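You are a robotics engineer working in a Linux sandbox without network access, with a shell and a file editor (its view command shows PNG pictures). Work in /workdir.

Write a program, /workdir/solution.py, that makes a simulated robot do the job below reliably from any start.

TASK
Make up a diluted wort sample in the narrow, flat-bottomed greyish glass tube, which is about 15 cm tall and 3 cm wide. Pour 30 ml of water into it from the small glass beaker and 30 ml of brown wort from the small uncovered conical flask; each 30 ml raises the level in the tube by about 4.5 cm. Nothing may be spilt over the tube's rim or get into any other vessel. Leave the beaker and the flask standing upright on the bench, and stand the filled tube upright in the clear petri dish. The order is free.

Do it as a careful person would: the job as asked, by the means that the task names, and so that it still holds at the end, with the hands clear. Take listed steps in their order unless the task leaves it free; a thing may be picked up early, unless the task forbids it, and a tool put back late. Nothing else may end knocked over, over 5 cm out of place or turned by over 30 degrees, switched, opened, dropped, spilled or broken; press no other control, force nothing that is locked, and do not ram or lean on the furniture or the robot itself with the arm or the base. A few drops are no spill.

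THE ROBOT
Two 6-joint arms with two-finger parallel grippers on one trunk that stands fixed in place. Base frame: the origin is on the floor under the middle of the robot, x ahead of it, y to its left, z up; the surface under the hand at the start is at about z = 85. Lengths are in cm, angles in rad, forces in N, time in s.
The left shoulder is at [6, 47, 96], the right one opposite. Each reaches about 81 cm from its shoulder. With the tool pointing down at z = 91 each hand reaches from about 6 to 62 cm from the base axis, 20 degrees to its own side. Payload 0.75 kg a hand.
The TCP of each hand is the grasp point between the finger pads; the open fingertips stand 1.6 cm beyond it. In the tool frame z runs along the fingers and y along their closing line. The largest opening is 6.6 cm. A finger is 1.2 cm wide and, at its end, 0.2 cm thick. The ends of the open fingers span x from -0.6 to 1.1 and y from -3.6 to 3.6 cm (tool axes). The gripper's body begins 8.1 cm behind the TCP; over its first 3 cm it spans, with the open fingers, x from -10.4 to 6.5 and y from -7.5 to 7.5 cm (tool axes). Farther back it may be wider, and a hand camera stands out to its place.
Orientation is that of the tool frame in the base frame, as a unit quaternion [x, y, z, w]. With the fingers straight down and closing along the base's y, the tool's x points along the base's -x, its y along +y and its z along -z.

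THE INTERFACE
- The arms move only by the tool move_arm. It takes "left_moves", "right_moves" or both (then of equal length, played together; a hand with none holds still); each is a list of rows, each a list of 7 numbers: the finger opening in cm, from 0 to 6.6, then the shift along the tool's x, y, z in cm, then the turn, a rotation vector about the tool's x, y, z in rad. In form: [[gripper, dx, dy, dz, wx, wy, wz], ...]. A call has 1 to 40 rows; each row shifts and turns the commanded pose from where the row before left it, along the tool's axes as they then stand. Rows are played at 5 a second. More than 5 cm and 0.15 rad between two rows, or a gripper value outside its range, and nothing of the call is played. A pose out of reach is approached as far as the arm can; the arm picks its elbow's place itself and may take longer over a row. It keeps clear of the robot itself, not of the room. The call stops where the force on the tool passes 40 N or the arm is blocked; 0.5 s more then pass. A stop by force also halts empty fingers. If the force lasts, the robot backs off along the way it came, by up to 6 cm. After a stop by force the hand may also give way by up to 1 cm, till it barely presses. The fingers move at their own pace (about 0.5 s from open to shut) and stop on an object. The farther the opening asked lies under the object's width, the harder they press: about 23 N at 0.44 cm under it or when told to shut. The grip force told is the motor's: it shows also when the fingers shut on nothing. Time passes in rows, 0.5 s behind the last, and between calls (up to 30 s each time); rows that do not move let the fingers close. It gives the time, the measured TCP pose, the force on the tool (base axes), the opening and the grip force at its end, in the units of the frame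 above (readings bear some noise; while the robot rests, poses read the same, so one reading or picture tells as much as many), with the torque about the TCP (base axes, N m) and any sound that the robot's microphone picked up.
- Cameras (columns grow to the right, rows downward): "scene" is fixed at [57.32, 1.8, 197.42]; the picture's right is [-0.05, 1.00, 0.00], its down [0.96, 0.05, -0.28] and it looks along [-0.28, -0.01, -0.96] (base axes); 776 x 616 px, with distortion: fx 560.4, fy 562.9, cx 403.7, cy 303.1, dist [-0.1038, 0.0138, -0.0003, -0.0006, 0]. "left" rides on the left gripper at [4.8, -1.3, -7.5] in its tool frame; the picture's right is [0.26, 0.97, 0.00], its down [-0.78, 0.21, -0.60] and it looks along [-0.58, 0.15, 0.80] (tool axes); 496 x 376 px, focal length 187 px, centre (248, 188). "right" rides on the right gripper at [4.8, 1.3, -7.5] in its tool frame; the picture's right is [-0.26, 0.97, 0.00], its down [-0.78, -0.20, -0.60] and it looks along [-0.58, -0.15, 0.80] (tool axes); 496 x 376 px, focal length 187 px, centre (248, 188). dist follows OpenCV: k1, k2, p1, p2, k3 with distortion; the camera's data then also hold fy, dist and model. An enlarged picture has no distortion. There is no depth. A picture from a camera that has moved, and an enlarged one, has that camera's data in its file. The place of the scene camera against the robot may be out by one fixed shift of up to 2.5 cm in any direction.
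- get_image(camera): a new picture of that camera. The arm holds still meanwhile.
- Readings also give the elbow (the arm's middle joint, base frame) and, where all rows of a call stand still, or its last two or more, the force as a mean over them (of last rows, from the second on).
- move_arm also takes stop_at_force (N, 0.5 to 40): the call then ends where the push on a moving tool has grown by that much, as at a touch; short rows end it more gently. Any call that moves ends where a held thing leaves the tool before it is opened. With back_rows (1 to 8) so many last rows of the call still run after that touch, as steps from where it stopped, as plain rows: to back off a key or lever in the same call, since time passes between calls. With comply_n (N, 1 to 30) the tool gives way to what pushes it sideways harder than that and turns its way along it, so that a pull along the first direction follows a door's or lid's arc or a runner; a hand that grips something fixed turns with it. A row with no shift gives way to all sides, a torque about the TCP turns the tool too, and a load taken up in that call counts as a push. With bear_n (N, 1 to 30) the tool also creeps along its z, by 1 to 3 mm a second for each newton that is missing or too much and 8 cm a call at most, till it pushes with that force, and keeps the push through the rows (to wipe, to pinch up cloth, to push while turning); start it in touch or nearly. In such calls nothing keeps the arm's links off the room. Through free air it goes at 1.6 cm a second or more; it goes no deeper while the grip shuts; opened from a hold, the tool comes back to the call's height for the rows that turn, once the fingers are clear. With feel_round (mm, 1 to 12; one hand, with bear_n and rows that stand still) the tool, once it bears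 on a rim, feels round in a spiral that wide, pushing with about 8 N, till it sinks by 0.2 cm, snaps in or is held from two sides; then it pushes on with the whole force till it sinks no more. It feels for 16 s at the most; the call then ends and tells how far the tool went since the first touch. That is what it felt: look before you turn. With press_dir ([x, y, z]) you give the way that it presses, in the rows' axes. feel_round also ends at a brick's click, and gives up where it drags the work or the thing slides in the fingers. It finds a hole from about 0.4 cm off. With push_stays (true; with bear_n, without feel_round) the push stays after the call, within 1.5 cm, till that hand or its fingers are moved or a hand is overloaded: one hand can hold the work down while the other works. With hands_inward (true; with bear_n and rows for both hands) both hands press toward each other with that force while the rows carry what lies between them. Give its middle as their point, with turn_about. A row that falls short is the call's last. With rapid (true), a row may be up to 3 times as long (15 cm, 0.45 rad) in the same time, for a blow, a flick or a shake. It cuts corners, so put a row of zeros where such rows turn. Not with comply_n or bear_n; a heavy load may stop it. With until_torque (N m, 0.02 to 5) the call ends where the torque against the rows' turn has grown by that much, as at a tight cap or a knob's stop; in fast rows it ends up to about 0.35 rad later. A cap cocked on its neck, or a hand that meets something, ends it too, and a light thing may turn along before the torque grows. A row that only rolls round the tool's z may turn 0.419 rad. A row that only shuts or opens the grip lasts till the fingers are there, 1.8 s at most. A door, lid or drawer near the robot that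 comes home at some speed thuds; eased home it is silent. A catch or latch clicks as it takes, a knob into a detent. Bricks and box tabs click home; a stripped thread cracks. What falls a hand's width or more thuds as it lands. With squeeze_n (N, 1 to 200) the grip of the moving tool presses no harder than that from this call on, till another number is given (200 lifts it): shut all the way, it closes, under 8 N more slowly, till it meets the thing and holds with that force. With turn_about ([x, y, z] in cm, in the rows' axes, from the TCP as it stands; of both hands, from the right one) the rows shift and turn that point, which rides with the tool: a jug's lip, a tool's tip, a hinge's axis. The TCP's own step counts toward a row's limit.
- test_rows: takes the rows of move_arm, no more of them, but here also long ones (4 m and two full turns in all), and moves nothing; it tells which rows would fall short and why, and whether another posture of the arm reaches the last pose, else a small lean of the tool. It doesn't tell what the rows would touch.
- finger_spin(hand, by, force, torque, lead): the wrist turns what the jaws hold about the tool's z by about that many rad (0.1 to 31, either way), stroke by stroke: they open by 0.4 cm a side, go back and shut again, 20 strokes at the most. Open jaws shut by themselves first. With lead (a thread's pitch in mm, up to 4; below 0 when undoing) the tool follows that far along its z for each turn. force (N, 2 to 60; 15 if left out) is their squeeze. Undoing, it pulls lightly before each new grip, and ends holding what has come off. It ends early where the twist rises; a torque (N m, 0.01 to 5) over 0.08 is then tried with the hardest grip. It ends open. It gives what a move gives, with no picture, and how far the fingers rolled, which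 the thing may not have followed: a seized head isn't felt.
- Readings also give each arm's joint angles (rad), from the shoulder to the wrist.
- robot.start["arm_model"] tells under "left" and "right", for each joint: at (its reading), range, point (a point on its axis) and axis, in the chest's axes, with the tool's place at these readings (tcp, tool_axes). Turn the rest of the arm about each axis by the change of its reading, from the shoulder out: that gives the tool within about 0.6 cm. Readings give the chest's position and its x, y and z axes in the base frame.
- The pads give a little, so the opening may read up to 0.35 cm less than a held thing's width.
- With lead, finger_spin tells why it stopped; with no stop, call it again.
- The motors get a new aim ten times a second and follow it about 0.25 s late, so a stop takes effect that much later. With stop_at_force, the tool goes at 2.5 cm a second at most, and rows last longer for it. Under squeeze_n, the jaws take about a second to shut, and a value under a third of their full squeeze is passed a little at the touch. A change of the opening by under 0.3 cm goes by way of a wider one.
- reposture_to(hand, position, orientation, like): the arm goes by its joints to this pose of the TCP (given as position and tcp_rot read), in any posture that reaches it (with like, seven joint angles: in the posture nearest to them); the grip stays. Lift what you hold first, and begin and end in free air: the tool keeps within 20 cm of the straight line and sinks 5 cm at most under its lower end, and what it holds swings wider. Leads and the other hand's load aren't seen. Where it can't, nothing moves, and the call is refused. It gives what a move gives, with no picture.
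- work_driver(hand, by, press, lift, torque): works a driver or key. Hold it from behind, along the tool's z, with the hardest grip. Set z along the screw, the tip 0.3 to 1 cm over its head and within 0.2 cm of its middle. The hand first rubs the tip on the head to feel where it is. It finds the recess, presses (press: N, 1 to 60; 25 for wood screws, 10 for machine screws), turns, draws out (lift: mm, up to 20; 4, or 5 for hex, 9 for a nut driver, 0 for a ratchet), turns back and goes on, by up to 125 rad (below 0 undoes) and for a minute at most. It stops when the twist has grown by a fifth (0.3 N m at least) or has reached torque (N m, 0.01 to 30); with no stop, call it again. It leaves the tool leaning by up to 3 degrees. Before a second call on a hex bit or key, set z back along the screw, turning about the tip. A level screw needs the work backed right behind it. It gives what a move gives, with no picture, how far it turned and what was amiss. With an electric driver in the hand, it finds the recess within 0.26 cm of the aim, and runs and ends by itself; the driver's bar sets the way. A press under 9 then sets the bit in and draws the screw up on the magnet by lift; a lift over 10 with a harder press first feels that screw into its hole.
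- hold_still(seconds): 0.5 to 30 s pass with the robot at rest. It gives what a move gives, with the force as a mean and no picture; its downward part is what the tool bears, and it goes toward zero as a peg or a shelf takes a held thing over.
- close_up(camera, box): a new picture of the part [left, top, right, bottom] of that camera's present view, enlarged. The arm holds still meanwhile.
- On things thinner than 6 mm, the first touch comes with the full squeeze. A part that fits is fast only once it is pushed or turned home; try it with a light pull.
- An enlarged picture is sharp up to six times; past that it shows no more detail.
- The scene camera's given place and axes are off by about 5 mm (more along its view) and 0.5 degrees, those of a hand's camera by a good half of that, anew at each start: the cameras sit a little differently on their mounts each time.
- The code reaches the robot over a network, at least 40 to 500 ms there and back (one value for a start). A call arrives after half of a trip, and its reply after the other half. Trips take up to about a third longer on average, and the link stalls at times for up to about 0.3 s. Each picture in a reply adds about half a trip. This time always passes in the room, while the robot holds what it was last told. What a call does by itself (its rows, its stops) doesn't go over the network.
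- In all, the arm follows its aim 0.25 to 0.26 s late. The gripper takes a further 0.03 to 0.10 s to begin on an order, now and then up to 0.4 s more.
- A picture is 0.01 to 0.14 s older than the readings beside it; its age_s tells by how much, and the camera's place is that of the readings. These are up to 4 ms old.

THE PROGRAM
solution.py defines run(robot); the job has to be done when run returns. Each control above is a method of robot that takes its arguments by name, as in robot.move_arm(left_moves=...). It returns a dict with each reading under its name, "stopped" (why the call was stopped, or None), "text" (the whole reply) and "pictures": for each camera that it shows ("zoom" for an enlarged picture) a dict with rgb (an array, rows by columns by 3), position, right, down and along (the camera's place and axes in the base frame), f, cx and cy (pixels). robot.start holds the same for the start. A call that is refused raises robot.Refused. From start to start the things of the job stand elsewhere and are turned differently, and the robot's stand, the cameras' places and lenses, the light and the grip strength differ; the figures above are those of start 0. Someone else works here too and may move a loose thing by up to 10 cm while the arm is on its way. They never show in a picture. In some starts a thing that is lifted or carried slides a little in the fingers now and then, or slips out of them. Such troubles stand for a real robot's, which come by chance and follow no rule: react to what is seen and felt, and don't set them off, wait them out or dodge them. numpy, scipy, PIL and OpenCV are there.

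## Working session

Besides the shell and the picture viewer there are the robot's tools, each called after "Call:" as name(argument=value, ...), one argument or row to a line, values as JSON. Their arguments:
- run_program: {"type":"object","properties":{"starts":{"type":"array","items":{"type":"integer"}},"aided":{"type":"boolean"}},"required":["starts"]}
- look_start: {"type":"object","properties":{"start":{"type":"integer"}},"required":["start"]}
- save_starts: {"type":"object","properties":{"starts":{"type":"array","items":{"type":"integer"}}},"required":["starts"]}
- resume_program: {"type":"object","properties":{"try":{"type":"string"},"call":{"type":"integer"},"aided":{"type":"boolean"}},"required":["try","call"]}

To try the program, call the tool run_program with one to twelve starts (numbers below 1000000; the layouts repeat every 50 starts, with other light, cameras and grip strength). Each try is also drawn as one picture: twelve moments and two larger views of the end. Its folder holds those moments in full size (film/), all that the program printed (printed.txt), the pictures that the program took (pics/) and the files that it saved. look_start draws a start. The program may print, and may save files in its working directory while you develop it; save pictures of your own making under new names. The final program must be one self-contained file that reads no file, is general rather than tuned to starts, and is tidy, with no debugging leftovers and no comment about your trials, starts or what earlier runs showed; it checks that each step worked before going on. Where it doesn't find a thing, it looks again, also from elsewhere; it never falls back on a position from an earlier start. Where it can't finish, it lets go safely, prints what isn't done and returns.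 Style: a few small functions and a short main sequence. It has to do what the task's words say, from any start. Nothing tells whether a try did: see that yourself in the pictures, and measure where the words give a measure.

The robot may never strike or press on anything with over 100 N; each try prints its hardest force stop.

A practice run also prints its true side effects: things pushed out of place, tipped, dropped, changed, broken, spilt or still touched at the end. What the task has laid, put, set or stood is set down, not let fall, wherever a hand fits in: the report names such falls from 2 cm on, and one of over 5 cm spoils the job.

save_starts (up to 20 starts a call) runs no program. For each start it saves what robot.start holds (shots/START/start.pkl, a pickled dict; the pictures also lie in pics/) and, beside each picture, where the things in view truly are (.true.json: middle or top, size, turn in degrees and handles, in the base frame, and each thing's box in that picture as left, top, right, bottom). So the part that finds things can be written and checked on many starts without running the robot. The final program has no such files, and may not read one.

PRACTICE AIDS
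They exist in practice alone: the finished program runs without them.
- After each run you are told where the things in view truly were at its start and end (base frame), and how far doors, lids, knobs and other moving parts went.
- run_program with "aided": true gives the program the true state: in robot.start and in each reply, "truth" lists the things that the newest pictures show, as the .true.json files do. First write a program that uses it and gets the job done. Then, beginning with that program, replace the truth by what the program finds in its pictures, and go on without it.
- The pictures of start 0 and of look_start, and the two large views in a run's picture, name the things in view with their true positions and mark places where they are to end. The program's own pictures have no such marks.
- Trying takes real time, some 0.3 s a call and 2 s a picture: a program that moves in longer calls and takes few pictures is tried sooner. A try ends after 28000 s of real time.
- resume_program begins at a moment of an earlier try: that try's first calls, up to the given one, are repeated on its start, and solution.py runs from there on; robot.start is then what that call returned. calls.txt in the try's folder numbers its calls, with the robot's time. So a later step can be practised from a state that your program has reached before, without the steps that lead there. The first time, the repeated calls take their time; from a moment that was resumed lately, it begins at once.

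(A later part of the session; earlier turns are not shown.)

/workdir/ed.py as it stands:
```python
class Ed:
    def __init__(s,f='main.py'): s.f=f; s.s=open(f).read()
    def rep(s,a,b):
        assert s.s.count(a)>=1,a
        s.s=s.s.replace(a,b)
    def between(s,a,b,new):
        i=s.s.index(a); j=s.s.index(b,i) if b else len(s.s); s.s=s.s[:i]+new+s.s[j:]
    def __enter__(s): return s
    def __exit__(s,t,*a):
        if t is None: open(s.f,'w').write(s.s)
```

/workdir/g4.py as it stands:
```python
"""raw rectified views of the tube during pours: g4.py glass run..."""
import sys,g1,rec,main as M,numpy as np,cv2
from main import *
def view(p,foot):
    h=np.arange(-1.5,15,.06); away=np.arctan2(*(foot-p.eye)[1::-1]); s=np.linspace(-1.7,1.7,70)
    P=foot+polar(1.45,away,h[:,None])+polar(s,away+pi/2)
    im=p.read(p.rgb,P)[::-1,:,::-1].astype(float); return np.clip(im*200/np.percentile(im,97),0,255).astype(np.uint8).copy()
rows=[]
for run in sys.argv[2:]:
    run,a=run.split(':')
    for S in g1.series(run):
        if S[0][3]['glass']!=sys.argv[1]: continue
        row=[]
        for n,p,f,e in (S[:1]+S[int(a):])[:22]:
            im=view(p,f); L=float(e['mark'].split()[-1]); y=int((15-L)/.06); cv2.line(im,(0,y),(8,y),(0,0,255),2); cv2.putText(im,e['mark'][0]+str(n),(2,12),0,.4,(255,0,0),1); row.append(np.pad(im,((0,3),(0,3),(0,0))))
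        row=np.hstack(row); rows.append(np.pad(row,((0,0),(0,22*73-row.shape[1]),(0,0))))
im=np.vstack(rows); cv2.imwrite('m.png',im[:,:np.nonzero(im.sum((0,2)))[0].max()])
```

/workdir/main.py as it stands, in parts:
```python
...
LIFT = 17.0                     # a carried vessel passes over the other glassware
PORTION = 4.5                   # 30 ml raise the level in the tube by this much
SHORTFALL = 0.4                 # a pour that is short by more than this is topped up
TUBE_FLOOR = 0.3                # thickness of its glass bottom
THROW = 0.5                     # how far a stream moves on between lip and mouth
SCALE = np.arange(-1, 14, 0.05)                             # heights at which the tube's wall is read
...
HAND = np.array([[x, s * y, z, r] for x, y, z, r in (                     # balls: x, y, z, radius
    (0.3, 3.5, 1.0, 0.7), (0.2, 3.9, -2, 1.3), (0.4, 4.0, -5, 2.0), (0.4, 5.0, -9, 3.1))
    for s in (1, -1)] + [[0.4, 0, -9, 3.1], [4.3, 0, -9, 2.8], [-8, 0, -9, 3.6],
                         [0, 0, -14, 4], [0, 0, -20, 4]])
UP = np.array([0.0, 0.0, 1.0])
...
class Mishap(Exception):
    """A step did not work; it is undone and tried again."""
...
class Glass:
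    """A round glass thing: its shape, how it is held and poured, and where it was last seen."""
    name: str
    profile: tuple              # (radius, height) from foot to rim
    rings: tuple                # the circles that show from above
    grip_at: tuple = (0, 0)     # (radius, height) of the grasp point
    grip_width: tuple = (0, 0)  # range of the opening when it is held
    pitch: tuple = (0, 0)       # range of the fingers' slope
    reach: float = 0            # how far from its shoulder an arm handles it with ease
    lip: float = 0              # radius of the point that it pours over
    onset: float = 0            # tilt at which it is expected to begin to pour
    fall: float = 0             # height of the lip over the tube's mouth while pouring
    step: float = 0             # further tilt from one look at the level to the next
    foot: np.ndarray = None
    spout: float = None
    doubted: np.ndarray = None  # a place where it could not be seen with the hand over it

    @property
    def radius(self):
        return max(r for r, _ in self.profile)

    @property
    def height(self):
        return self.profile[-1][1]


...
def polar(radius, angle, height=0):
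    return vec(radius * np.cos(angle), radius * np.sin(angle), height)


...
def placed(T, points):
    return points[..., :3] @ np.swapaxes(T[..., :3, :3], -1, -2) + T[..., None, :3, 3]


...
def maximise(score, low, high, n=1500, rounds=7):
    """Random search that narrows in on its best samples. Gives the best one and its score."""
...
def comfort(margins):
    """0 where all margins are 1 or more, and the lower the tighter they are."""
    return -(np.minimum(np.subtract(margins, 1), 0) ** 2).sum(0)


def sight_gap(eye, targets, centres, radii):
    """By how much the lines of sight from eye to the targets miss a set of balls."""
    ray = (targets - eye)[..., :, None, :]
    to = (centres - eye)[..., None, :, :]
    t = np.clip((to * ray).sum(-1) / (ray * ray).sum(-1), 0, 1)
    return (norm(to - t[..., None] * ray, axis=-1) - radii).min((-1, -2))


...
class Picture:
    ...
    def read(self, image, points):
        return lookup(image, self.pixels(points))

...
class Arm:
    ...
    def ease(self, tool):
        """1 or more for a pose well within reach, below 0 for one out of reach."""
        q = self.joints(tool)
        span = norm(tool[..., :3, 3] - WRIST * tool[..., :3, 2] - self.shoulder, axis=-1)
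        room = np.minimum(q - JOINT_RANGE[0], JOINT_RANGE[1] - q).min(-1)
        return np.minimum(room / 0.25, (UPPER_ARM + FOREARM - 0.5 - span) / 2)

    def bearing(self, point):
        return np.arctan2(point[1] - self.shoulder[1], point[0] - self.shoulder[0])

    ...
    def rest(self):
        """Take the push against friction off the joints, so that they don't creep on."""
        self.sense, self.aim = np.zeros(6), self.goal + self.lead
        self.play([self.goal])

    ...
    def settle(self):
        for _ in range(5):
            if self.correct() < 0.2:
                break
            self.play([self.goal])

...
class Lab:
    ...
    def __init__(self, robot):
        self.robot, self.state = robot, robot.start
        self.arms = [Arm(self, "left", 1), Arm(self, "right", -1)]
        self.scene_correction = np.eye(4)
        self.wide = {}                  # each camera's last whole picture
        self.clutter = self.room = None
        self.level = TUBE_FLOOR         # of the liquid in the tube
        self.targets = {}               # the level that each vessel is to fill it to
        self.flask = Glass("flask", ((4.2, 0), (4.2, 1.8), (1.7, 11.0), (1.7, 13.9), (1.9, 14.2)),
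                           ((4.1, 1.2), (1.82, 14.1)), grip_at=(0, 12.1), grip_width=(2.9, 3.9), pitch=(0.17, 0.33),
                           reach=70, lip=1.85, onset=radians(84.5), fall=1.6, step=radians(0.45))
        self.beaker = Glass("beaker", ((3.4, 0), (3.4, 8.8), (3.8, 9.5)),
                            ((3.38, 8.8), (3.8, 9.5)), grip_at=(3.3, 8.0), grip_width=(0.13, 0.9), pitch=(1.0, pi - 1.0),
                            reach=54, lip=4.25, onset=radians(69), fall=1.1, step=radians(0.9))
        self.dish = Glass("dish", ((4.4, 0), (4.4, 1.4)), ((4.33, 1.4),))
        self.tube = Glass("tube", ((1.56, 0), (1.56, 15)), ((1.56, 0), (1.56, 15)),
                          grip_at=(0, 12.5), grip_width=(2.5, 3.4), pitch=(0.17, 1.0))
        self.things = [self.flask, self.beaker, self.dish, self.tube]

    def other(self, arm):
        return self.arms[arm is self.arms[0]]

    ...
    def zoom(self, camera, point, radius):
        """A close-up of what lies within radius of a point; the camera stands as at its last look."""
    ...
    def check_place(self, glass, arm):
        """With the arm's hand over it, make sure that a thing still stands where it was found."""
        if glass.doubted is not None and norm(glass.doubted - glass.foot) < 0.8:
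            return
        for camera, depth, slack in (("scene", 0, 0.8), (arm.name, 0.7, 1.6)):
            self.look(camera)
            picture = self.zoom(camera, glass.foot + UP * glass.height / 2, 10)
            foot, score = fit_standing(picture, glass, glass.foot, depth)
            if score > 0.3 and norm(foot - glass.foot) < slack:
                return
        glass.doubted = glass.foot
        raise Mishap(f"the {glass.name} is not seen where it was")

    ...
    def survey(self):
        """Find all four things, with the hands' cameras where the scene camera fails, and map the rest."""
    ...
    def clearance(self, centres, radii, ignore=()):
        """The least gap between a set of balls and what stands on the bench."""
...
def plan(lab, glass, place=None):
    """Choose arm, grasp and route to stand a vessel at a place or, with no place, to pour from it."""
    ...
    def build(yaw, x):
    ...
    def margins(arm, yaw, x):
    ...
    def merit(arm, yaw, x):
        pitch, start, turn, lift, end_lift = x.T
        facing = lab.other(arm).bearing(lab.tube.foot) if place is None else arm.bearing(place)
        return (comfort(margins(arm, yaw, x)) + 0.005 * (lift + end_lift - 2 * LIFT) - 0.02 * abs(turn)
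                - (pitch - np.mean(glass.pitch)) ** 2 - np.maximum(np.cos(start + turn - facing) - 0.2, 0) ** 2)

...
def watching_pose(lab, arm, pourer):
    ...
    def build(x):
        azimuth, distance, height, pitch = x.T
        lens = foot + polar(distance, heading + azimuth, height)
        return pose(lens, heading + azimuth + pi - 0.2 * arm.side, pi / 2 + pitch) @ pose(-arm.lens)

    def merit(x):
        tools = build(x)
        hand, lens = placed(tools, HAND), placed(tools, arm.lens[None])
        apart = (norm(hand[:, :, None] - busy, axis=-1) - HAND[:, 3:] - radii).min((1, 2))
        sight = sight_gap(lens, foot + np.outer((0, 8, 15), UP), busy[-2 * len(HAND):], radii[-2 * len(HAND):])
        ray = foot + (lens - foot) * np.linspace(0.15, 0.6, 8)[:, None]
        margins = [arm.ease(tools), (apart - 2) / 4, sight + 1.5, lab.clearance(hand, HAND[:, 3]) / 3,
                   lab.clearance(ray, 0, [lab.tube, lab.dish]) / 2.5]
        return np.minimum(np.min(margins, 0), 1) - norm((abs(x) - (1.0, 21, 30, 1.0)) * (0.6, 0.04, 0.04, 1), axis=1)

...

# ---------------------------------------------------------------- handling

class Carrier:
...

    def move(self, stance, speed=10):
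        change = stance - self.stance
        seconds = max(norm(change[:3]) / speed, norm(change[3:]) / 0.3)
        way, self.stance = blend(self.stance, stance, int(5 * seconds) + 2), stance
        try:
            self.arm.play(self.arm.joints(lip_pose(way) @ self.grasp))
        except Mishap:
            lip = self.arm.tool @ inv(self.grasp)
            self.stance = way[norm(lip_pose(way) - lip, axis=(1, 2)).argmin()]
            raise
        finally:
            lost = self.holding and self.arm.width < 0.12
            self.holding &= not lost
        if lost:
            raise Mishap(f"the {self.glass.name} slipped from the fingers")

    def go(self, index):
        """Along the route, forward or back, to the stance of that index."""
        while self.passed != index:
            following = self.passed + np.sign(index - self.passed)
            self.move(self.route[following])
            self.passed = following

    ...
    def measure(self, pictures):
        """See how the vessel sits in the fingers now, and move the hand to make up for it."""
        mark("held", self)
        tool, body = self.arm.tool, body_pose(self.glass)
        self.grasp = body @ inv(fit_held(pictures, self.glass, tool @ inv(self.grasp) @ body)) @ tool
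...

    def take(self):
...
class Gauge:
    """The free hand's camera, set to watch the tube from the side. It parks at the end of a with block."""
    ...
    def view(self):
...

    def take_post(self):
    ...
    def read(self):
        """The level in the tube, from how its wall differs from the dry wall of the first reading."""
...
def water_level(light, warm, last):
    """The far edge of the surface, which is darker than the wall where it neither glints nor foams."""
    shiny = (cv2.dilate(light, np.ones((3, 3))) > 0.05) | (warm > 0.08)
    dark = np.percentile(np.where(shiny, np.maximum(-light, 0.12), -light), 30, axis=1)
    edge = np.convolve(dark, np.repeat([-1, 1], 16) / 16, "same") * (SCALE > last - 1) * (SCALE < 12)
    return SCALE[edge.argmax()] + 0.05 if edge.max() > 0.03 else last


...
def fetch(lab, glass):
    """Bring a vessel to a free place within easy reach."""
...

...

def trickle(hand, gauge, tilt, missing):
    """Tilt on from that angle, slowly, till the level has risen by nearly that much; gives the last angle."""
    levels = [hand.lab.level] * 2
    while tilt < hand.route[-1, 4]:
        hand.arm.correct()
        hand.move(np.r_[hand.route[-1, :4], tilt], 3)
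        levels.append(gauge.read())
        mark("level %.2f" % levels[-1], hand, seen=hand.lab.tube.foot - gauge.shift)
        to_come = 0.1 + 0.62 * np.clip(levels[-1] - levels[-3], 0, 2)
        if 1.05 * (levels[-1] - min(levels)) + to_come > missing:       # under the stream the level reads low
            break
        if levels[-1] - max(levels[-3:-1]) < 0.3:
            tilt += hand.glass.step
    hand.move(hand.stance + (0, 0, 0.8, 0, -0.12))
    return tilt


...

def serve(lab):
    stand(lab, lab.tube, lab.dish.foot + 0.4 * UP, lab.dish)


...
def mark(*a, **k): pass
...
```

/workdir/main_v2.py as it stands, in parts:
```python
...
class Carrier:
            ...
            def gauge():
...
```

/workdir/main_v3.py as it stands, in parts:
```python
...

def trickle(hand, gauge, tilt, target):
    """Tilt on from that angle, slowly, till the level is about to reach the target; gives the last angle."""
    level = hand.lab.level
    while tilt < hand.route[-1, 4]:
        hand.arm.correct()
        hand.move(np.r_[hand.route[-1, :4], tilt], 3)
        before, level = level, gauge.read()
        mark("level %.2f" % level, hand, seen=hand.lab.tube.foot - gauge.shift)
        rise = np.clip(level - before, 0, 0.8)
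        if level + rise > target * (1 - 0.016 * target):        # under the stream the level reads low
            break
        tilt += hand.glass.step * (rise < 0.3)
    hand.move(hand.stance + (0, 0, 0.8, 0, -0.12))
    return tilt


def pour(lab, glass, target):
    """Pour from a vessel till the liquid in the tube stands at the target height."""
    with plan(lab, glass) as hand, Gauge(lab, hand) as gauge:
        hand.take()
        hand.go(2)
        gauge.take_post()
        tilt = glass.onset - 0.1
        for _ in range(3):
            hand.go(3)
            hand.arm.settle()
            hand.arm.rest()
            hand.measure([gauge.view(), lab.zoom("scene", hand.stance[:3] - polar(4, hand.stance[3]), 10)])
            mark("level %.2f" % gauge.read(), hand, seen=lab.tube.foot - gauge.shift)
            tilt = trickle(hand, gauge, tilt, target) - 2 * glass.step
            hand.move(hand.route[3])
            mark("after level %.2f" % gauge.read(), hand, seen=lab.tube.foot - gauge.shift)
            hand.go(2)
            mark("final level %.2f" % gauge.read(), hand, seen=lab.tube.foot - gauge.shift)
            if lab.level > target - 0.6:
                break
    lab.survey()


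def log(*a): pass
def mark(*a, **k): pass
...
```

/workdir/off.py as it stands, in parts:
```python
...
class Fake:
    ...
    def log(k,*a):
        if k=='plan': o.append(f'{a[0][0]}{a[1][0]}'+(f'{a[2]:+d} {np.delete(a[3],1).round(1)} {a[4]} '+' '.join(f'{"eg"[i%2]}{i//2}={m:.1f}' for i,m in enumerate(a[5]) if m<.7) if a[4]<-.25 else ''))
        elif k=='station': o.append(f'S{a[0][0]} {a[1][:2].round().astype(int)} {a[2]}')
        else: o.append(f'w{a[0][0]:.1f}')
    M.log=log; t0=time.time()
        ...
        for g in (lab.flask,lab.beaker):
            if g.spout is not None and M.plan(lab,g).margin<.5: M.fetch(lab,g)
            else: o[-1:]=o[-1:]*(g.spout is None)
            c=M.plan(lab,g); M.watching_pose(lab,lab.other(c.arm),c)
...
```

```bash
cd /workdir && cp main.py main_v4.py && python3 - <<'E'
from ed import Ed
with Ed() as e:
    e.rep("    step: float = 0             # further tilt from one look at the level to the next\n",
          "    gain: float = 0             # rise of the level in the tube per rad of further tilt\n")
    e.rep("fall=1.6, step=radians(0.45))","fall=1.6, gain=86)")
    e.rep("fall=1.1, step=radians(0.9))","fall=1.1, gain=32)")
    e.rep("SHORTFALL = 0.4 ","SHORTFALL = 0.45")
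    e.rep("if score > 0.3 and norm(foot - glass.foot) < slack:","if norm(foot - glass.foot) < slack * min((score - 0.2) / 0.12, 1):")
    e.rep("""    def move(self, stance, speed=10):""","""    @property
    def tilt(self):
        return np.arccos((self.arm.tool @ inv(self.grasp))[2, 2])

    def move(self, stance, speed=10):""")
    e.between("def trickle(","def serve(",'''def trickle(hand, gauge, tilt, target):
    """Tilt on from that angle, no farther than the missing liquid calls for, till the level
    is about to reach the target. Gives the angle at which that was so."""
    lab, gain, history, level = hand.lab, hand.glass.gain, [], 0
    hand.move(np.r_[hand.route[-1, :4], tilt], 3)
    hand.arm.settle()
    while tilt < hand.route[-1, 4]:
        level = max(level, gauge.read())
        mark("level %.2f" % lab.level, hand, seen=lab.tube.foot - gauge.shift)
        history.append((lab.state["clock"], hand.tilt))
        under_way = gain * max(hand.tilt - np.interp(lab.state["clock"] - FLOW_LAG, *np.transpose(history)), 0)
        if level + 0.3 * under_way > target - 0.2 and level > target - 1:
            break
        tilt += np.clip(target - level - under_way, 0.03, 0.6) / gain
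        hand.move(np.r_[hand.route[-1, :4], tilt], 3)
    hand.move(hand.stance + (0, 0, 0.8, 0, -0.12))
    hand.move(hand.route[3])
    return tilt


def pour(lab, glass, find_level):
    """Pour from a vessel till it has raised the level in the tube by one portion."""
    target = lab.targets.setdefault(glass, lab.level + PORTION)
    if lab.level > target - SHORTFALL:
        return
    if glass.spout is not None and plan(lab, glass).margin < 0.5:
        fetch(lab, glass)
    with plan(lab, glass) as hand, Gauge(lab, hand, find_level) as gauge:
        hand.take()
        hand.go(2)
        gauge.take_post()
        hand.go(3)
        hand.arm.settle()
        hand.arm.rest()
        hand.measure([gauge.view(), lab.zoom("scene", hand.stance[:3] - polar(4, hand.stance[3]), 10)])
        gauge.read()
        mark("level %.2f" % lab.level, hand, seen=lab.tube.foot - gauge.shift)
        tilt = glass.onset - 0.1
        for _ in range(4):
            tilt = trickle(hand, gauge, tilt, target) - 0.5 / glass.gain
            gauge.read()
            mark("final level %.2f" % lab.level, hand, seen=lab.tube.foot - gauge.shift)
            if lab.level > target - SHORTFALL:
                break
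        else:
            raise Mishap(f"too little has come from the {glass.name}")
    lab.survey()


''')
    e.rep("THROW = 0.5 ","FLOW_LAG = 3.0                  # seconds by which the level follows the tilt\nTHROW = 0.5 ")
    e.rep("""* (SCALE > last - 1) * (SCALE < 12)
    return SCALE[edge.argmax()] + 0.05 if edge.max() > 0.03 else last""","""* (SCALE > last - 1) * (SCALE < 12)
    best = (edge / (1 + ((SCALE - last) / 2) ** 4)).argmax()
    return SCALE[best] + 0.05 if edge[best] > 0.03 else last""")
    e.rep("sight = sight_gap(lens, foot + np.outer((0, 8, 15), UP),","sight = sight_gap(lens, foot + np.outer(range(14), UP),")
    e.rep("(apart - 2) / 4, sight + 1.5,","(apart - 2) / 4, sight - 0.8,")
    e.rep("""        facing = lab.other(arm).bearing(lab.tube.foot) if place is None else arm.bearing(place)
""","""        facing = lab.other(arm).bearing(lab.tube.foot) if place is None else arm.bearing(place)
""")
E
cat offall.sh; cat g8.py; cat g5.py
```

```text
(python3 off.py $(seq 0 19) > o1.txt & python3 off.py $(seq 20 39) > o2.txt; wait); cat o1.txt o2.txt
import pickle,numpy as np,cv2,sys
D=pickle.load(open('walls.pkl','rb'))
H=np.arange(-1,14,.05)
def read(wall,before,level,kind):
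    change=wall-before
    light,warm=change.mean(2),change[...,0]-change[...,2]
    light-=np.percentile(light[H>level+2],55); warm-=np.percentile(warm[H>level+2],35)
    if kind=='f':
        wet=cv2.morphologyEx(((warm>0.04)|(light>0.1)|(light<-0.2)).astype(np.uint8),cv2.MORPH_CLOSE,np.ones((5,1)))
        return max(.3,H[np.cumsum(wet.mean(1)-0.75).argmax()]+.1)
    glint=cv2.dilate((light>0.05).astype(np.uint8),np.ones((3,3)))>0
    dark=np.percentile(np.where(glint|(warm>0.08),np.maximum(0.12,-light),-light),30,axis=1)
    edge=np.convolve(dark,np.repeat([-1,1],16)/16,'same')*(H<12)*(H>level-1)
    return H[edge.argmax()]+.05 if edge.max()>0.03 else -level
for k,W in D.items():
    if not k.startswith(tuple(sys.argv[1:])): continue
    if k[-1]=='f': level=.3
    l0=level; o=[]; ref=W[0]['wall'].copy(); ref[H<level+.3]=np.median(ref[H>level+.5],0)
    for w in W:
        level=read(w['wall'],ref,abs(level),k[-1])
        if o or abs(level-l0)>.35: o.append(f'{level:.1f}')
    print(k,*o)
"""cache the far-wall arrays of all pours"""
import sys,g1,glob,pickle,os,numpy as np,cv2
from main import *
D=pickle.load(open('walls.pkl','rb')) if os.path.exists('walls.pkl') else {}
for run in sorted(sum((glob.glob('runs/'+a) for a in sys.argv[1:]),[])):
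    for S in g1.series(run[5:]):
        W=[]
        for n,p,foot,e in S:
            away=np.arctan2(*(foot-p.eye)[1::-1])+np.linspace(-.9,.9,41)
            W.append(dict(n=n,wall=np.log(p.read(cv2.GaussianBlur(p.rgb.astype(np.float32),(0,0),1.5),foot+polar(1.45,away,np.arange(-1,14,.05)[:,None]))+10),mark=e['mark'],tilt=e['truth'][e['glass']]['tilt'] if e['truth'] else None))
        D[run[5:]+e['glass'][0]]=W
pickle.dump(D,open('walls.pkl','wb')); print({k:len(v) for k,v in D.items()})
```

```bash
cd /workdir && python3 - <<'E'
from ed import Ed
with Ed() as e:
    e.between("    def merit(x):\n        tools = build(x)","# ---------------------------------------------------------------- handling",'''    def margins(x):
        tools = build(x)
        hand, lens = placed(tools, HAND), placed(tools, arm.lens[None])
        apart = (norm(hand[:, :, None] - busy, axis=-1) - HAND[:, 3:] - radii).min((1, 2))
        sight = sight_gap(lens, foot + np.outer(range(14), UP), busy[-2 * len(HAND):], radii[-2 * len(HAND):])
        ray = foot + (lens - foot) * np.linspace(0.15, 0.6, 8)[:, None]
        return np.array([arm.ease(tools), (apart - 2) / 4, sight - 0.8, lab.clearance(hand, HAND[:, 3]) / 3,
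                         lab.clearance(ray, 0, [lab.tube, lab.dish, pourer.glass]) / 2.5])

    def merit(x):
        return 2 * comfort(margins(x)) - norm((abs(x) - (1.0, 21, 30, 1.0)) * (0.6, 0.04, 0.04, 1), axis=1)

    x, score = maximise(merit, (-2, 18, 26, 0.8), (2, 28, 34, 1.15))
    log("watch", x, round(score, 2), margins(x[None])[:, 0])
    if margins(x[None]).min() < 0:
        raise Mishap("the free hand cannot watch the tube")
    return build(x)


''')
with Ed('off.py') as e:
    e.rep("o.append(f'w{a[0][0]:.1f}')","o.append(f'w{a[0][0]:.1f}'+''.join(f' {n}={m:.1f}' for n,m in zip(('E','A','S','C','R'),a[2]) if m<.7))")
E
time bash offall.sh | sed 's/|[a-z][lr][+-]1 \[[^|]*\] -[0-9.]*/|*/g'
```

```text
0 St [45 10] 1.15|tl|fl|w-0.2|* g1=0.7|w0.3|tr
1 St [48 -11] 0.97|tr|fl|w0.6|* g0=0.2|Sb [47 -29] 1.18|br|br|w-1.0|tr
2 Sb [38 8] 0.97|bl|St [39 22] 1.17|* g0=0.3 g1=0.7|w-0.1|bl|w1.5|tl
3 St [35 0] 0.95|tl|fl|w0.5|br|w-1.1|tl
4 Sb [42 -30] 1.2|br|St [39 -6] 1.19|tl|fl|w0.7|br|w-1.2|tr
5 Sb [47 -21] 1.16|br|St [42 -6] 1.16|* g1=0.0|fl|w1.0|br|w-1.1|* g2=0.4
6 St [47 -11] 1.07|tr|fr|w-0.5|*|w-0.3|tr
7 St [36 -18] 0.99|tl|fl|w1.0|br|w-1.1|tr
8 St [40 -1] 0.76|tl|fl|w0.1|* g0=0.4|Sb [50 -30] 1.16|br|br|w-1.1|tr
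9 St [48 -9] 0.84|tr|fl|w0.5|*|w-0.5|tr
10 Sb [42 12] 0.92|bl|St [40 23] 0.92|tl|fl|w-1.2 A=0.4 S=-0.4|FAIL
11 Sb [46 -27] 1.19|br|St [43 -8] 1.18|tr|fl|w0.5|br|w-0.9|tr
12 St [36 -16] 1.12|tl|fl|w1.0|br|w-1.1|tr
13 St [47 -11] 1.07|tr|fl|w0.5|* g0=0.7|w-1.4|tr
14 Sb [37 6] 0.8|* e0=0.5 e1=0.5|St [40 19] 1.17|tl|fl|w-1.1 A=0.4 S=-0.4|FAIL
15 Sb [42 -23] 1.19|br|St [39 -4] 1.19|tl|fl|w0.4|br|w-1.1|tr
16 St [34 11] 1.2|tl|fl|w0.9|bl|w1.1|tl
17 St [35 20] 1.1|tl|* g0=0.4|w-1.1 A=0.4 S=-0.4|FAIL
18 St [36 -17] 1.1|tl|fl|w1.0|br|w-1.0|tr
19 Sb [43 -29] 1.2|br|St [39 -5] 1.19|tr|fl|w0.8|br|w-1.2|tr
20 Sb [42 -25] 1.2|br|St [39 -6] 1.19|tl|fl|w0.5|br|w-1.0|tr
21 St [36 -16] 1.16|tr|fl|w1.0|br|w-1.2|tr
22 Sb [42 -24] 1.19|br|St [39 -5] 1.19|tl|fl|w0.4|br|w-1.1|tr
23 St [45 18] 1.17|tl|fl|w-0.1|bl|w1.3|* g2=0.5
24 St [38 -3] 1.17|* g0=0.6|fl|w0.7|br|w-1.0|tr
25 St [36 -1] 1.1|tl|fl|w0.5|*|w1.1|tl
26 St [44 -9] 1.16|tl|fl|w1.0|* g1=0.6|w-1.0|tr
27 Sb [46 -30] 1.19|br|St [44 -8] 1.18|tl|fl|w0.5|br|w-1.1|tr
28 St [45 -9] 1.16|tl|fl|w0.8|*|w-1.4|tr
29 St [36 -17] 1.01|tr|fr|w-0.4|*|w-1.5|tr
30 St [39 4] 1.17|* g0=0.7 g1=0.5|w0.6|* g0=-0.1|Sb [38 8] 0.92|bl|bl|w1.1|* g1=0.6
31 Sb [41 12] 1.15|bl|St [35 1] 1.1|tl|fl|w-0.3|bl|w1.0|tr
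32 St [35 0] 1.01|tl|fl|w-0.2|* g0=0.5 e1=0.5 e2=0.5|Sb [41 -27] 1.2|br|br|w-1.1|tl
33 St [35 -18] 0.97|tr|fl|w1.0|* g0=0.6|w-0.6|tr
34 St [44 19] 1.18|tl|* g1=0.2|w-1.2 A=0.2 S=-0.4|FAIL
35 St [36 -1] 1.1|tl|fl|w0.2|br|w-1.1|tr
36 Sb [44 -30] 1.18|br|St [39 -6] 1.19|tl|fl|w0.5|br|w-1.1|* g1=0.6 g2=0.6
37 Sb [44 18] 1.14|bl|St [41 5] 1.13|tl|* g0=0.6 g1=0.6|w0.8|bl|w1.1|tr
38 St [39 -15] 1.17|tr|fl|w0.8|br|w-1.3|tr
39 St [36 -17] 1.11|tr|fl|w1.0|br|w-1.5|tr
real	3m42.532s
user	7m1.725s
sys	0m6.922s
```

```bash
cd /workdir && python3 - <<'E'
from ed import Ed
with Ed() as e:
    e.between("        facing = lab.other(arm).bearing(lab.tube.foot) if place is None","    spout, leeway =",'''        away = start + turn - (lab.other(arm).bearing(lab.tube.foot) if place is None else arm.bearing(place))
        hiding = [np.cos(away) - 0.2, (place is None) * (2 * np.cos(pitch) * np.cos(away + yaw) - 0.4)]
        return (comfort(margins(arm, yaw, x)) + 0.005 * (lift + end_lift - 2 * LIFT) - 0.02 * abs(turn)
                - (pitch - np.mean(glass.pitch)) ** 2 - (np.maximum(hiding, 0) ** 2).sum(0))

''')
    e.rep('''or, with no place, to pour from it."""''','''or, with no place, to pour from it.
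    While pouring, neither the vessel nor the hand may hide the tube from the other arm."""''')
E
(python3 off.py 10 14 17 34 2 > o1.txt & python3 off.py 0 23 31 32 6 29 > o2.txt; wait); cat o1.txt o2.txt
```

```text
10 Sb [42 12] 0.92|bl|St [40 23] 0.92|tl|fl|w-0.1|bl|w1.5|tl-1 [0.2 -0.1 10.5 4.1] -1.13 g1=0.4 g2=0.4
14 Sb [37 6] 0.8|bl-1 [1 0.7 4 11.6] -0.88 e0=0.5 e1=0.5|St [40 19] 1.17|tl|fl|w-0.1|bl|w0.6|tr
17 St [35 20] 1.1|tl|fl+1 [0.3 -0.7 16.8 7.8] -0.75 g0=0.2|w0.6|bl|w1.1|tl
34 St [43 19] 1.18|tl|fl+1 [0.3 -1.6 12.3 14.2] -0.78 g1=0.2|w0.3|bl|w0.3 A=0.6|tl-1 [0.2 -0.1 16.6 6.2] -0.77 g1=0.5 g2=0.5
2 Sb [38 8] 0.97|bl|St [39 22] 1.17|fl+1 [0.3 -1.6 16.5 7.5] -0.76 g0=0.3|w-0.1|bl|w1.5|tl
0 St [45 10] 1.15|tl|fl|w0.3|bl+1 [1 -0.8 12.8 13.9] -0.5 g1=0.7|w0.3|tr
23 St [45 18] 1.17|tl|fl|w-0.2|bl|w1.3|tl-1 [0.2 0.3 13.8 11.8] -0.56 g2=0.4
31 Sb [41 13] 1.15|bl|St [35 1] 1.08|tl|fl|w0.8|bl|w1.0|tr
32 St [35 0] 1.01|tl|fl|w0.8|br-1 [1.7 -1 4 4 ] -1.1 g0=0.5 e1=0.4 e2=0.5|Sb [41 -27] 1.2|br|br|w-1.1|tl
6 St [47 -11] 1.07|tr|fr|w1.2|br-1 [1.1 1.4 9 10.7] -0.36|w-0.3|tr
29 St [36 -17] 1.01|tr|fr|w-0.4|br+1 [1.6 -2.5 4 4.1] -0.33|w-1.5|tr
```

```bash
cd /workdir && python3 - <<'E'
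from ed import Ed
with Ed() as e:
    e.rep("if glass.spout is not None and plan(lab, glass).margin < 0.5:","if plan(lab, glass).margin < 0.5:")
with Ed('off.py') as e:
    e.rep("if g.spout is not None and M.plan(lab,g).margin<.5","if M.plan(lab,g).margin<.5")
    e.rep("o[-1:]=o[-1:]*(g.spout is None)","o.pop()")
E
(python3 off.py 17 2 > o1.txt & python3 off.py 34 30 37 > o2.txt; wait); cat o1.txt o2.txt
```

```text
17 St [35 20] 1.1|tl|fl+1 [0.3 -1.9 6.7 16.7] -0.68 g0=0.4 g1=0.5|Sf [53 1] 1.09|fl-1 [0.3 -1.2 5.1 7 ] -0.57 g0=0.5 g1=0.7|fr|w-1.0|bl|w1.1|tl
2 Sb [38 8] 0.97|bl|St [39 22] 1.17|fl+1 [0.3 -1.6 13.3 11.4] -0.82 g0=0.2 g1=0.6|Sf [42 -7] 1.15|fl-1 [0.3 -2 15.6 11.8] -1.08 g0=0.3 g1=0.3|fl|w-0.1|bl|w1.5|tl
34 St [44 19] 1.18|tl|fl+1 [0.3 -1.8 17 7.8] -0.72 g1=0.2|Sf [54 8] 1.16|fl-1 [0.2 -1.2 16.2 12.9] -0.34 g2=0.6|fl|w-0.3|bl|w0.3 A=0.7|tl-1 [0.2 0.1 13 11.2] -1.3 g2=-0.0
30 St [39 5] 1.17|fl+1 [0.3 -1.5 15.4 15.4] -0.45 g0=0.7 g1=0.4|w0.5|bl-1 [1.9 -0.8 13.9 9.4] -1.42 g0=-0.1|Sb [38 8] 0.92|bl|bl|w1.1|tr
37 Sb [44 18] 1.14|bl|St [41 5] 1.14|tl|fl+1 [0.2 -1.9 10.4 16.9] -0.39 g0=0.6 g1=0.6|w0.8|bl-1 [1 -0.6 17 12.9] -0.51|w-1.4|tr
```

```bash
cd /workdir && python3 - <<'E'
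from ed import Ed
with Ed() as e:
    e.rep("if plan(lab, glass).margin < 0.5:","if plan(lab, glass).margin < (0.15 if glass.spout is None else 0.5):")
with Ed('off.py') as e:
    e.rep("if M.plan(lab,g).margin<.5","if M.plan(lab,g).margin<(.15 if g.spout is None else .5)")
E
python3 -c "import main"; cat > lv.sh <<'E'
#!/bin/bash
for d in runs/$1*; do echo "== $d"; grep -E "level|MOVED|MISHAP" $d/log.txt | awk '{ if ($4=="level") { if ($5!=p || on) {printf "%s@%s ", $5, $9; if (p!="" && $5!=p) on=1}; p=$5 } else if ($4=="final") {printf "FINAL %s\n", $6; on=0; p=""} else print substr($0,1,150) }' | head -8 | cut -c1-420; done
E
chmod +x lv.sh
```

```text
(no output)
```

Call:
run_program(
  starts=[10,14,13,2,17,28],
  aided=true,
)

```text
start 10: the program ran to its end; ended at 810 s after 514 calls; force stops 0; side effects: none; picture: runs/018_start10/film.png
truly, at the start (base frame, cm): small beaker middle [50.8, 4.0, 89.8], turned 169.0 degrees; comparison tube middle [53.0, 17.6, 92.5], turned 15.0 degrees; culture bench top [60.0, -25.0, 85.0], turned -180.0 degrees; small wort flask middle [44.0, 36.4, 92.1], turned 24.0 degrees; petri dish middle [70.0, 10.1, 85.7], turned 176.0 degrees; paper cover middle [52.2, 58.0, 101.0], turned -177.0 degrees; paper cover middle [44.3, 47.3, 89.3], turned 180.0 degrees; hot plate dial middle [49.4, -58.5, 93.1], turned to 0.0 degrees (shut 0.0, open 270.0); paper cover middle [40.5, 74.6, 101.3], turned -177.0 degrees; thin glass rod middle [61.9, -50.8, 109.2], turned 180.0 degrees; indicator flask middle [61.4, -51.0, 104.5], turned 180.0 degrees; paper cover middle [52.1, 69.5, 100.9], turned -155.0 degrees; large wort flask middle [52.2, 58.0, 93.8], turned -177.0 degrees; large wort flask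 middle [40.5, 74.6, 93.8], turned -177.0 degrees; large water flask middle [52.1, 69.5, 93.8], turned -155.0 degrees; bath temperature dial middle [59.7, 27.4, 94.9], turned to 0.0 degrees (shut 0.0, open 300.0)
truly, at the end (base frame, cm): small beaker middle [43.0, 11.2, 89.8], turned 177.0 degrees; comparison tube middle [53.0, 17.6, 92.5], turned 14.0 degrees; culture bench top [60.0, -25.0, 85.0], turned -180.0 degrees; small wort flask middle [44.3, 36.0, 92.1], turned 24.0 degrees; petri dish middle [70.0, 10.1, 85.7], turned 176.0 degrees
truly, parts that move: hot plate dial turns from 0 (shut) to 270 (open) degrees: 0 at the start, 0 to 0 on the way, 0 at the end; bath temperature dial turns from 0 (shut) to 300 (open) degrees: 0 at the start, 0 to 0 on the way, 0 at the end; bath power button slides from 0 (shut) to 2 (open) mm: -0 at the start, -0 to -0 on the way, -0 at the end; third bench drawer slides from 0 (shut) to 360 (open) mm: 0 at the start, 0 to 0 on the way, 0 at the end; second bench drawer slides from 0 (shut) to 360 (open) mm: 30 at the start, 30 to 30 on the way, 30 at the end
Mishap: too little has come from the beaker
Mishap: too little has come from the beaker
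Mishap: too little has come from the beaker
Mishap: too little has come from the beaker
Not done: pouring the water, standing the tube in the dish

start 14: the program ran to its end; ended at 386 s after 241 calls; force stops 0; side effects: none; picture: runs/018_start14/film.png
truly, at the start (base frame, cm): small beaker middle [54.9, 0.6, 89.8], turned 63.0 degrees; comparison tube middle [34.8, 17.5, 92.5], turned -138.0 degrees; culture bench top [55.0, -30.0, 85.0], turned -180.0 degrees; small wort flask middle [37.7, 32.6, 92.1], turned -26.0 degrees; petri dish middle [59.6, -17.3, 85.7], turned 21.0 degrees; paper cover middle [47.2, 53.0, 101.0], turned -177.0 degrees; paper cover middle [35.5, 69.6, 101.3], turned -177.0 degrees; paper cover middle [39.3, 42.3, 89.3], turned 180.0 degrees; paper cover middle [47.1, 64.5, 100.9], turned -155.0 degrees; thin glass rod middle [56.9, -55.8, 109.2], turned 180.0 degrees; large wort flask middle [47.2, 53.0, 93.8], turned -177.0 degrees; indicator flask middle [56.4, -56.0, 104.5], turned 180.0 degrees; hot plate dial middle [44.4, -63.5, 93.1], turned to 0.0 degrees (shut 0.0, open 270.0); large wort flask middle [35.5, 69.6, 93.8], turned -177.0 degrees; large water flask middle [47.1, 64.5, 93.8], turned -155.0 degrees; bath lid middle [64.8, 39.5, 104.4], turned -126.0 degrees
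truly, at the end (base frame, cm): small beaker middle [38.2, 5.8, 89.8], turned 113.0 degrees; comparison tube middle [59.7, -16.8, 92.9], turned -171.0 degrees; culture bench top [55.0, -30.0, 85.0], turned -180.0 degrees; small wort flask middle [37.8, 31.9, 92.1], turned -26.0 degrees; petri dish middle [59.6, -17.3, 85.7], turned 21.0 degrees; paper cover middle [39.3, 42.3, 89.3], turned 180.0 degrees
truly, parts that move: hot plate dial turns from 0 (shut) to 270 (open) degrees: 0 at the start, 0 to 0 on the way, 0 at the end; bath power button slides from 0 (shut) to 2 (open) mm: -0 at the start, -0 to -0 on the way, -0 at the end; bath temperature dial turns from 0 (shut) to 300 (open) degrees: 0 at the start, 0 to 0 on the way, 0 at the end; second bench drawer slides from 0 (shut) to 360 (open) mm: 30 at the start, 30 to 30 on the way, 30 at the end
Done: the tube stands in the dish, filled to 9.3 cm.

start 13: the program ran to its end; ended at 423 s after 248 calls; force stops 0; side effects: none; picture: runs/018_start13/film.png
truly, at the start (base frame, cm): small beaker middle [34.7, -7.6, 89.8], turned 28.0 degrees; comparison tube middle [46.6, 3.5, 92.5], turned -48.0 degrees; culture bench top [55.0, -35.0, 85.0], turned -180.0 degrees; small wort flask middle [45.0, 19.4, 92.1], turned 125.0 degrees; petri dish middle [64.7, -22.1, 85.7], turned -112.0 degrees; paper cover middle [47.2, 48.0, 101.0], turned -177.0 degrees; paper cover middle [35.5, 64.6, 101.3], turned -177.0 degrees; paper cover middle [47.1, 59.5, 100.9], turned -155.0 degrees; paper cover middle [39.3, 37.3, 89.3], turned 180.0 degrees; large wort flask middle [47.2, 48.0, 93.8], turned -177.0 degrees; large wort flask middle [35.5, 64.6, 93.8], turned -177.0 degrees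; large water flask middle [47.1, 59.5, 93.8], turned -155.0 degrees; paper cover middle [47.4, 72.5, 100.9], turned -157.0 degrees; bath lid middle [64.8, 52.1, 104.4], turned -160.0 degrees; bath ring middle [64.8, 52.1, 103.2], turned -180.0 degrees; bath lid middle [64.8, 34.5, 104.4], turned -126.0 degrees
truly, at the end (base frame, cm): small beaker middle [34.6, -7.5, 89.8], turned 24.0 degrees; comparison tube middle [64.7, -22.0, 92.9], turned -45.0 degrees; culture bench top [55.0, -35.0, 85.0], turned -180.0 degrees; small wort flask middle [45.6, 18.9, 92.1], turned 126.0 degrees; petri dish middle [64.7, -22.1, 85.7], turned -112.0 degrees; paper cover middle [39.3, 37.3, 89.3], turned 180.0 degrees; paper cover middle [47.2, 48.0, 101.0], turned -177.0 degrees
truly, parts that move: bath power button slides from 0 (shut) to 2 (open) mm: -0 at the start, -0 to -0 on the way, -0 at the end; bath temperature dial turns from 0 (shut) to 300 (open) degrees: 0 at the start, 0 to 0 on the way, 0 at the end; second bench drawer slides from 0 (shut) to 360 (open) mm: 30 at the start, 30 to 30 on the way, 30 at the end
Done: the tube stands in the dish, filled to 9.5 cm.

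start 2: the program ran to its end; ended at 347 s after 241 calls; force stops 0; side effects: none; picture: runs/018_start2/film.png
truly, at the start (base frame, cm): small beaker middle [37.9, 3.0, 89.8], turned 160.0 degrees; comparison tube middle [40.7, 20.2, 92.5], turned -129.0 degrees; culture bench top [55.0, -30.0, 85.0], turned -180.0 degrees; small wort flask middle [48.6, 40.3, 92.1], turned -89.0 degrees; petri dish middle [53.9, 3.2, 85.7], turned -132.0 degrees; paper cover middle [47.2, 53.0, 101.0], turned -177.0 degrees; paper cover middle [35.5, 69.6, 101.3], turned -177.0 degrees; paper cover middle [39.3, 42.3, 89.3], turned 180.0 degrees; paper cover middle [47.1, 64.5, 100.9], turned -155.0 degrees; thin glass rod middle [56.9, -55.8, 109.2], turned 180.0 degrees; large wort flask middle [47.2, 53.0, 93.8], turned -177.0 degrees; indicator flask middle [56.4, -56.0, 104.5], turned 180.0 degrees; hot plate dial middle [44.4, -63.5, 93.1], turned to 0.0 degrees (shut 0.0, open 270.0); large wort flask middle [35.5, 69.6, 93.8], turned -177.0 degrees; large water flask middle [47.1, 64.5, 93.8], turned -155.0 degrees; bath lid middle [64.8, 39.5, 104.4], turned -126.0 degrees
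truly, at the end (base frame, cm): small beaker middle [38.6, 8.3, 89.8], turned 179.0 degrees; comparison tube middle [53.9, 3.1, 92.9], turned -151.0 degrees; culture bench top [55.0, -30.0, 85.0], turned -180.0 degrees; small wort flask middle [49.5, 39.6, 92.1], turned -89.0 degrees; petri dish middle [53.9, 3.2, 85.7], turned -132.0 degrees; paper cover middle [39.3, 42.3, 89.3], turned 180.0 degrees
truly, parts that move: hot plate dial turns from 0 (shut) to 270 (open) degrees: 0 at the start, 0 to 0 on the way, 0 at the end; bath power button slides from 0 (shut) to 2 (open) mm: -0 at the start, -0 to -0 on the way, -0 at the end; bath temperature dial turns from 0 (shut) to 300 (open) degrees: 0 at the start, 0 to 0 on the way, 0 at the end; second bench drawer slides from 0 (shut) to 360 (open) mm: 30 at the start, 30 to 30 on the way, 30 at the end
Done: the tube stands in the dish, filled to 9.5 cm.

start 17: the program ran to its end; ended at 355 s after 223 calls; force stops 0; side effects: none; picture: runs/018_start17/film.png
truly, at the start (base frame, cm): small beaker middle [39.1, 8.0, 89.8], turned 0.0 degrees; comparison tube middle [47.1, 14.2, 92.5], turned -28.0 degrees; culture bench top [55.0, -30.0, 85.0], turned -180.0 degrees; small wort flask middle [47.2, 25.5, 92.1], turned -65.0 degrees; petri dish middle [46.4, -12.5, 85.7], turned -103.0 degrees; paper cover middle [47.2, 53.0, 101.0], turned -177.0 degrees; paper cover middle [35.5, 69.6, 101.3], turned -177.0 degrees; paper cover middle [39.3, 42.3, 89.3], turned 180.0 degrees; paper cover middle [47.1, 64.5, 100.9], turned -155.0 degrees; thin glass rod middle [56.9, -55.8, 109.2], turned 180.0 degrees; large wort flask middle [47.2, 53.0, 93.8], turned -177.0 degrees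; indicator flask middle [56.4, -56.0, 104.5], turned 180.0 degrees; hot plate dial middle [44.4, -63.5, 93.1], turned to 0.0 degrees (shut 0.0, open 270.0); large wort flask middle [35.5, 69.6, 93.8], turned -177.0 degrees; large water flask middle [47.1, 64.5, 93.8], turned -155.0 degrees; bath lid middle [64.8, 39.5, 104.4], turned -126.0 degrees
truly, at the end (base frame, cm): small beaker middle [39.4, 7.5, 89.8], turned -5.0 degrees; comparison tube middle [46.6, -13.1, 92.9], turned -60.0 degrees; culture bench top [55.0, -30.0, 85.0], turned -180.0 degrees; small wort flask middle [47.0, 25.6, 92.1], turned -64.0 degrees; petri dish middle [46.4, -12.5, 85.7], turned -103.0 degrees; paper cover middle [39.3, 42.3, 89.3], turned 180.0 degrees
truly, parts that move: hot plate dial turns from 0 (shut) to 270 (open) degrees: 0 at the start, 0 to 0 on the way, 0 at the end; bath power button slides from 0 (shut) to 2 (open) mm: -0 at the start, -0 to -0 on the way, -0 at the end; bath temperature dial turns from 0 (shut) to 300 (open) degrees: 0 at the start, 0 to 0 on the way, 0 at the end; second bench drawer slides from 0 (shut) to 360 (open) mm: 30 at the start, 30 to 30 on the way, 30 at the end; third bench drawer slides from 0 (shut) to 360 (open) mm: 0 at the start, 0 to 0 on the way, 0 at the end
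Done: the tube stands in the dish, filled to 9.7 cm.

start 28: the program ran to its end; ended at 329 s after 248 calls; force stops 0; side effects: none; picture: runs/018_start28/film.png
truly, at the start (base frame, cm): small beaker middle [32.5, -13.5, 89.8], turned 130.0 degrees; comparison tube middle [51.5, 14.8, 92.5], turned 168.0 degrees; culture bench top [55.0, -35.0, 85.0], turned 180.0 degrees; small wort flask middle [45.1, 25.3, 92.1], turned 180.0 degrees; petri dish middle [64.5, -2.0, 85.7], turned -56.0 degrees; paper cover middle [47.2, 48.0, 101.0], turned -177.0 degrees; paper cover middle [35.5, 64.6, 101.3], turned -177.0 degrees; paper cover middle [47.1, 59.5, 100.9], turned -156.0 degrees; paper cover middle [39.3, 37.3, 89.3], turned 180.0 degrees; large wort flask middle [47.2, 48.0, 93.8], turned -177.0 degrees; large wort flask middle [35.5, 64.6, 93.8], turned -177.0 degrees; large water flask middle [47.1, 59.5, 93.8], turned -156.0 degrees; paper cover middle [47.4, 72.5, 100.9], turned -157.0 degrees; bath lid middle [64.8, 52.1, 104.4], turned -160.0 degrees; bath ring middle [64.8, 52.1, 103.2], turned 180.0 degrees; bath lid middle [64.8, 34.5, 104.4], turned -126.0 degrees
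truly, at the end (base frame, cm): small beaker middle [33.0, -13.7, 89.8], turned 132.0 degrees; comparison tube middle [64.9, -2.0, 92.9], turned 109.0 degrees; culture bench top [55.0, -35.0, 85.0], turned 180.0 degrees; small wort flask middle [45.2, 24.8, 92.1], turned 180.0 degrees; petri dish middle [64.5, -2.0, 85.7], turned -56.0 degrees; paper cover middle [39.3, 37.3, 89.3], turned 180.0 degrees; paper cover middle [47.2, 48.0, 101.0], turned -177.0 degrees
truly, parts that move: bath power button slides from 0 (shut) to 2 (open) mm: -0 at the start, -0 to -0 on the way, -0 at the end; bath temperature dial turns from 0 (shut) to 300 (open) degrees: 0 at the start, 0 to 0 on the way, 0 at the end; second bench drawer slides from 0 (shut) to 360 (open) mm: 30 at the start, 30 to 30 on the way, 30 at the end
Done: the tube stands in the dish, filled to 9.6 cm.
```

```bash
cd /workdir; ./lv.sh 018; python3 g4.py beaker 018_start10:3 018_start14:6 018_start17:6 018_start28:6 && cp m.png m1.png; python3 g4.py flask 018_start10:12; python3 -c "
import cv2,numpy as np
a,b=cv2.imread('m.png'),cv2.imread('m1.png'); w=max(a.shape[1],b.shape[1])
cv2.imwrite('m.png',np.vstack([np.pad(x,((0,0),(0,w-x.shape[1]),(0,0))) for x in (a,b)]))"
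```

```text
== runs/018_start10
0.30@71.3 0.75@82.9 0.95@83.5 1.10@83.7 1.65@84.3 2.70@84.6 3.35@84.8 4.05@85.6 4.65@85.6 FINAL 5.05
5.05@56.2 4.20@63.5 4.20@64.4 4.20@65.4 4.20@66.7 4.20@67.6 4.20@68.7 4.20@69.9 4.30@70.8 4.30@72.0 4.30@72.9 4.90@74.1 4.90@75.0 4.95@76.3 4.95@77.1 4.95@78.5 4.95@79.7 6.85@80.6 FINAL 6.95
6.95@80.7 FINAL 6.95
7.00@80.8 FINAL 6.95
7.05@80.9 FINAL 6.95
#212 t=342 MISHAP too little has come from the beaker
6.95@56.4 7.30@63.4 7.30@64.6 7.30@65.4 7.30@66.8 7.30@67.9 7.30@68.7 7.30@70.0 7.30@70.9 7.30@72.1 7.30@73.3 7.30@74.3 7.30@75.3 7.30@76.6 7.30@77.7 7.30@78.6 7.30@79.6 7.30@80.9 FINAL 7.30
7.30@80.6 FINAL 7.30
== runs/018_start13
0.30@70.9 1.40@85.8 2.05@85.9 2.40@86.4 3.10@87.1 3.70@87.1 3.90@87.1 4.00@87.6 4.50@87.7 FINAL 4.90
4.90@56.1 4.80@63.0 4.80@64.3 4.80@65.2 4.80@66.5 4.75@67.7 5.20@68.5 5.15@69.9 6.45@71.1 7.20@72.0 7.20@72.9 8.10@74.1 8.55@74.7 8.90@74.8 9.00@75.4 9.05@75.3 9.50@75.9 FINAL 9.50
== runs/018_start14
0.30@70.8 0.50@84.4 0.65@84.8 1.50@85.2 2.05@85.9 2.95@85.9 3.45@86.4 4.10@86.9 4.55@86.9 FINAL 5.05
5.05@55.7 5.25@63.3 5.20@64.2 4.65@65.5 4.80@66.4 5.65@67.6 6.60@68.6 6.70@69.6 6.65@70.8 7.35@71.8 7.10@72.9 9.00@73.8 FINAL 9.30
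== runs/018_start17
0.30@71.2 0.40@82.8 0.95@82.8 1.20@83.6 1.95@83.8 2.45@84.7 3.10@84.7 3.60@85.0 4.05@85.3 4.65@85.4 FINAL 5.30
5.30@55.6 5.50@63.4 5.55@64.3 5.55@65.6 5.65@66.6 6.15@67.4 6.50@68.6 6.90@69.9 7.65@70.8 8.45@72.2 8.75@72.1 8.90@73.0 9.20@73.6 9.65@73.6 FINAL 9.65
== runs/018_start2
0.30@70.8 0.65@84.5 0.65@84.9 0.30@85.5 2.45@85.6 2.90@86.2 3.70@86.3 3.95@86.3 4.25@86.7 4.65@86.8 FINAL 5.00
5.00@55.7 5.05@63.3 5.05@64.5 5.05@65.5 5.05@66.8 5.05@67.5 5.35@68.8 5.40@70.0 5.55@71.2 6.15@72.0 6.85@73.3 7.20@74.2 8.00@75.2 8.40@76.0 8.60@76.0 8.85@76.0 9.10@77.0 9.30@77.3 FINAL 9.50
== runs/018_start28
0.30@71.0 1.15@85.6 1.85@85.9 2.35@86.6 3.15@86.6 3.60@86.6 3.65@86.6 3.80@86.7 3.95@87.6 4.50@87.6 FINAL 5.15
5.15@56.0 5.10@63.7 5.10@64.3 5.10@65.3 5.10@66.3 4.60@67.5 5.00@68.5 5.70@69.7 6.50@70.7 6.80@71.9 7.30@72.9 7.85@74.2 8.65@74.2 8.65@74.2 8.90@74.6 9.00@75.7 9.45@75.8 FINAL 9.55
```

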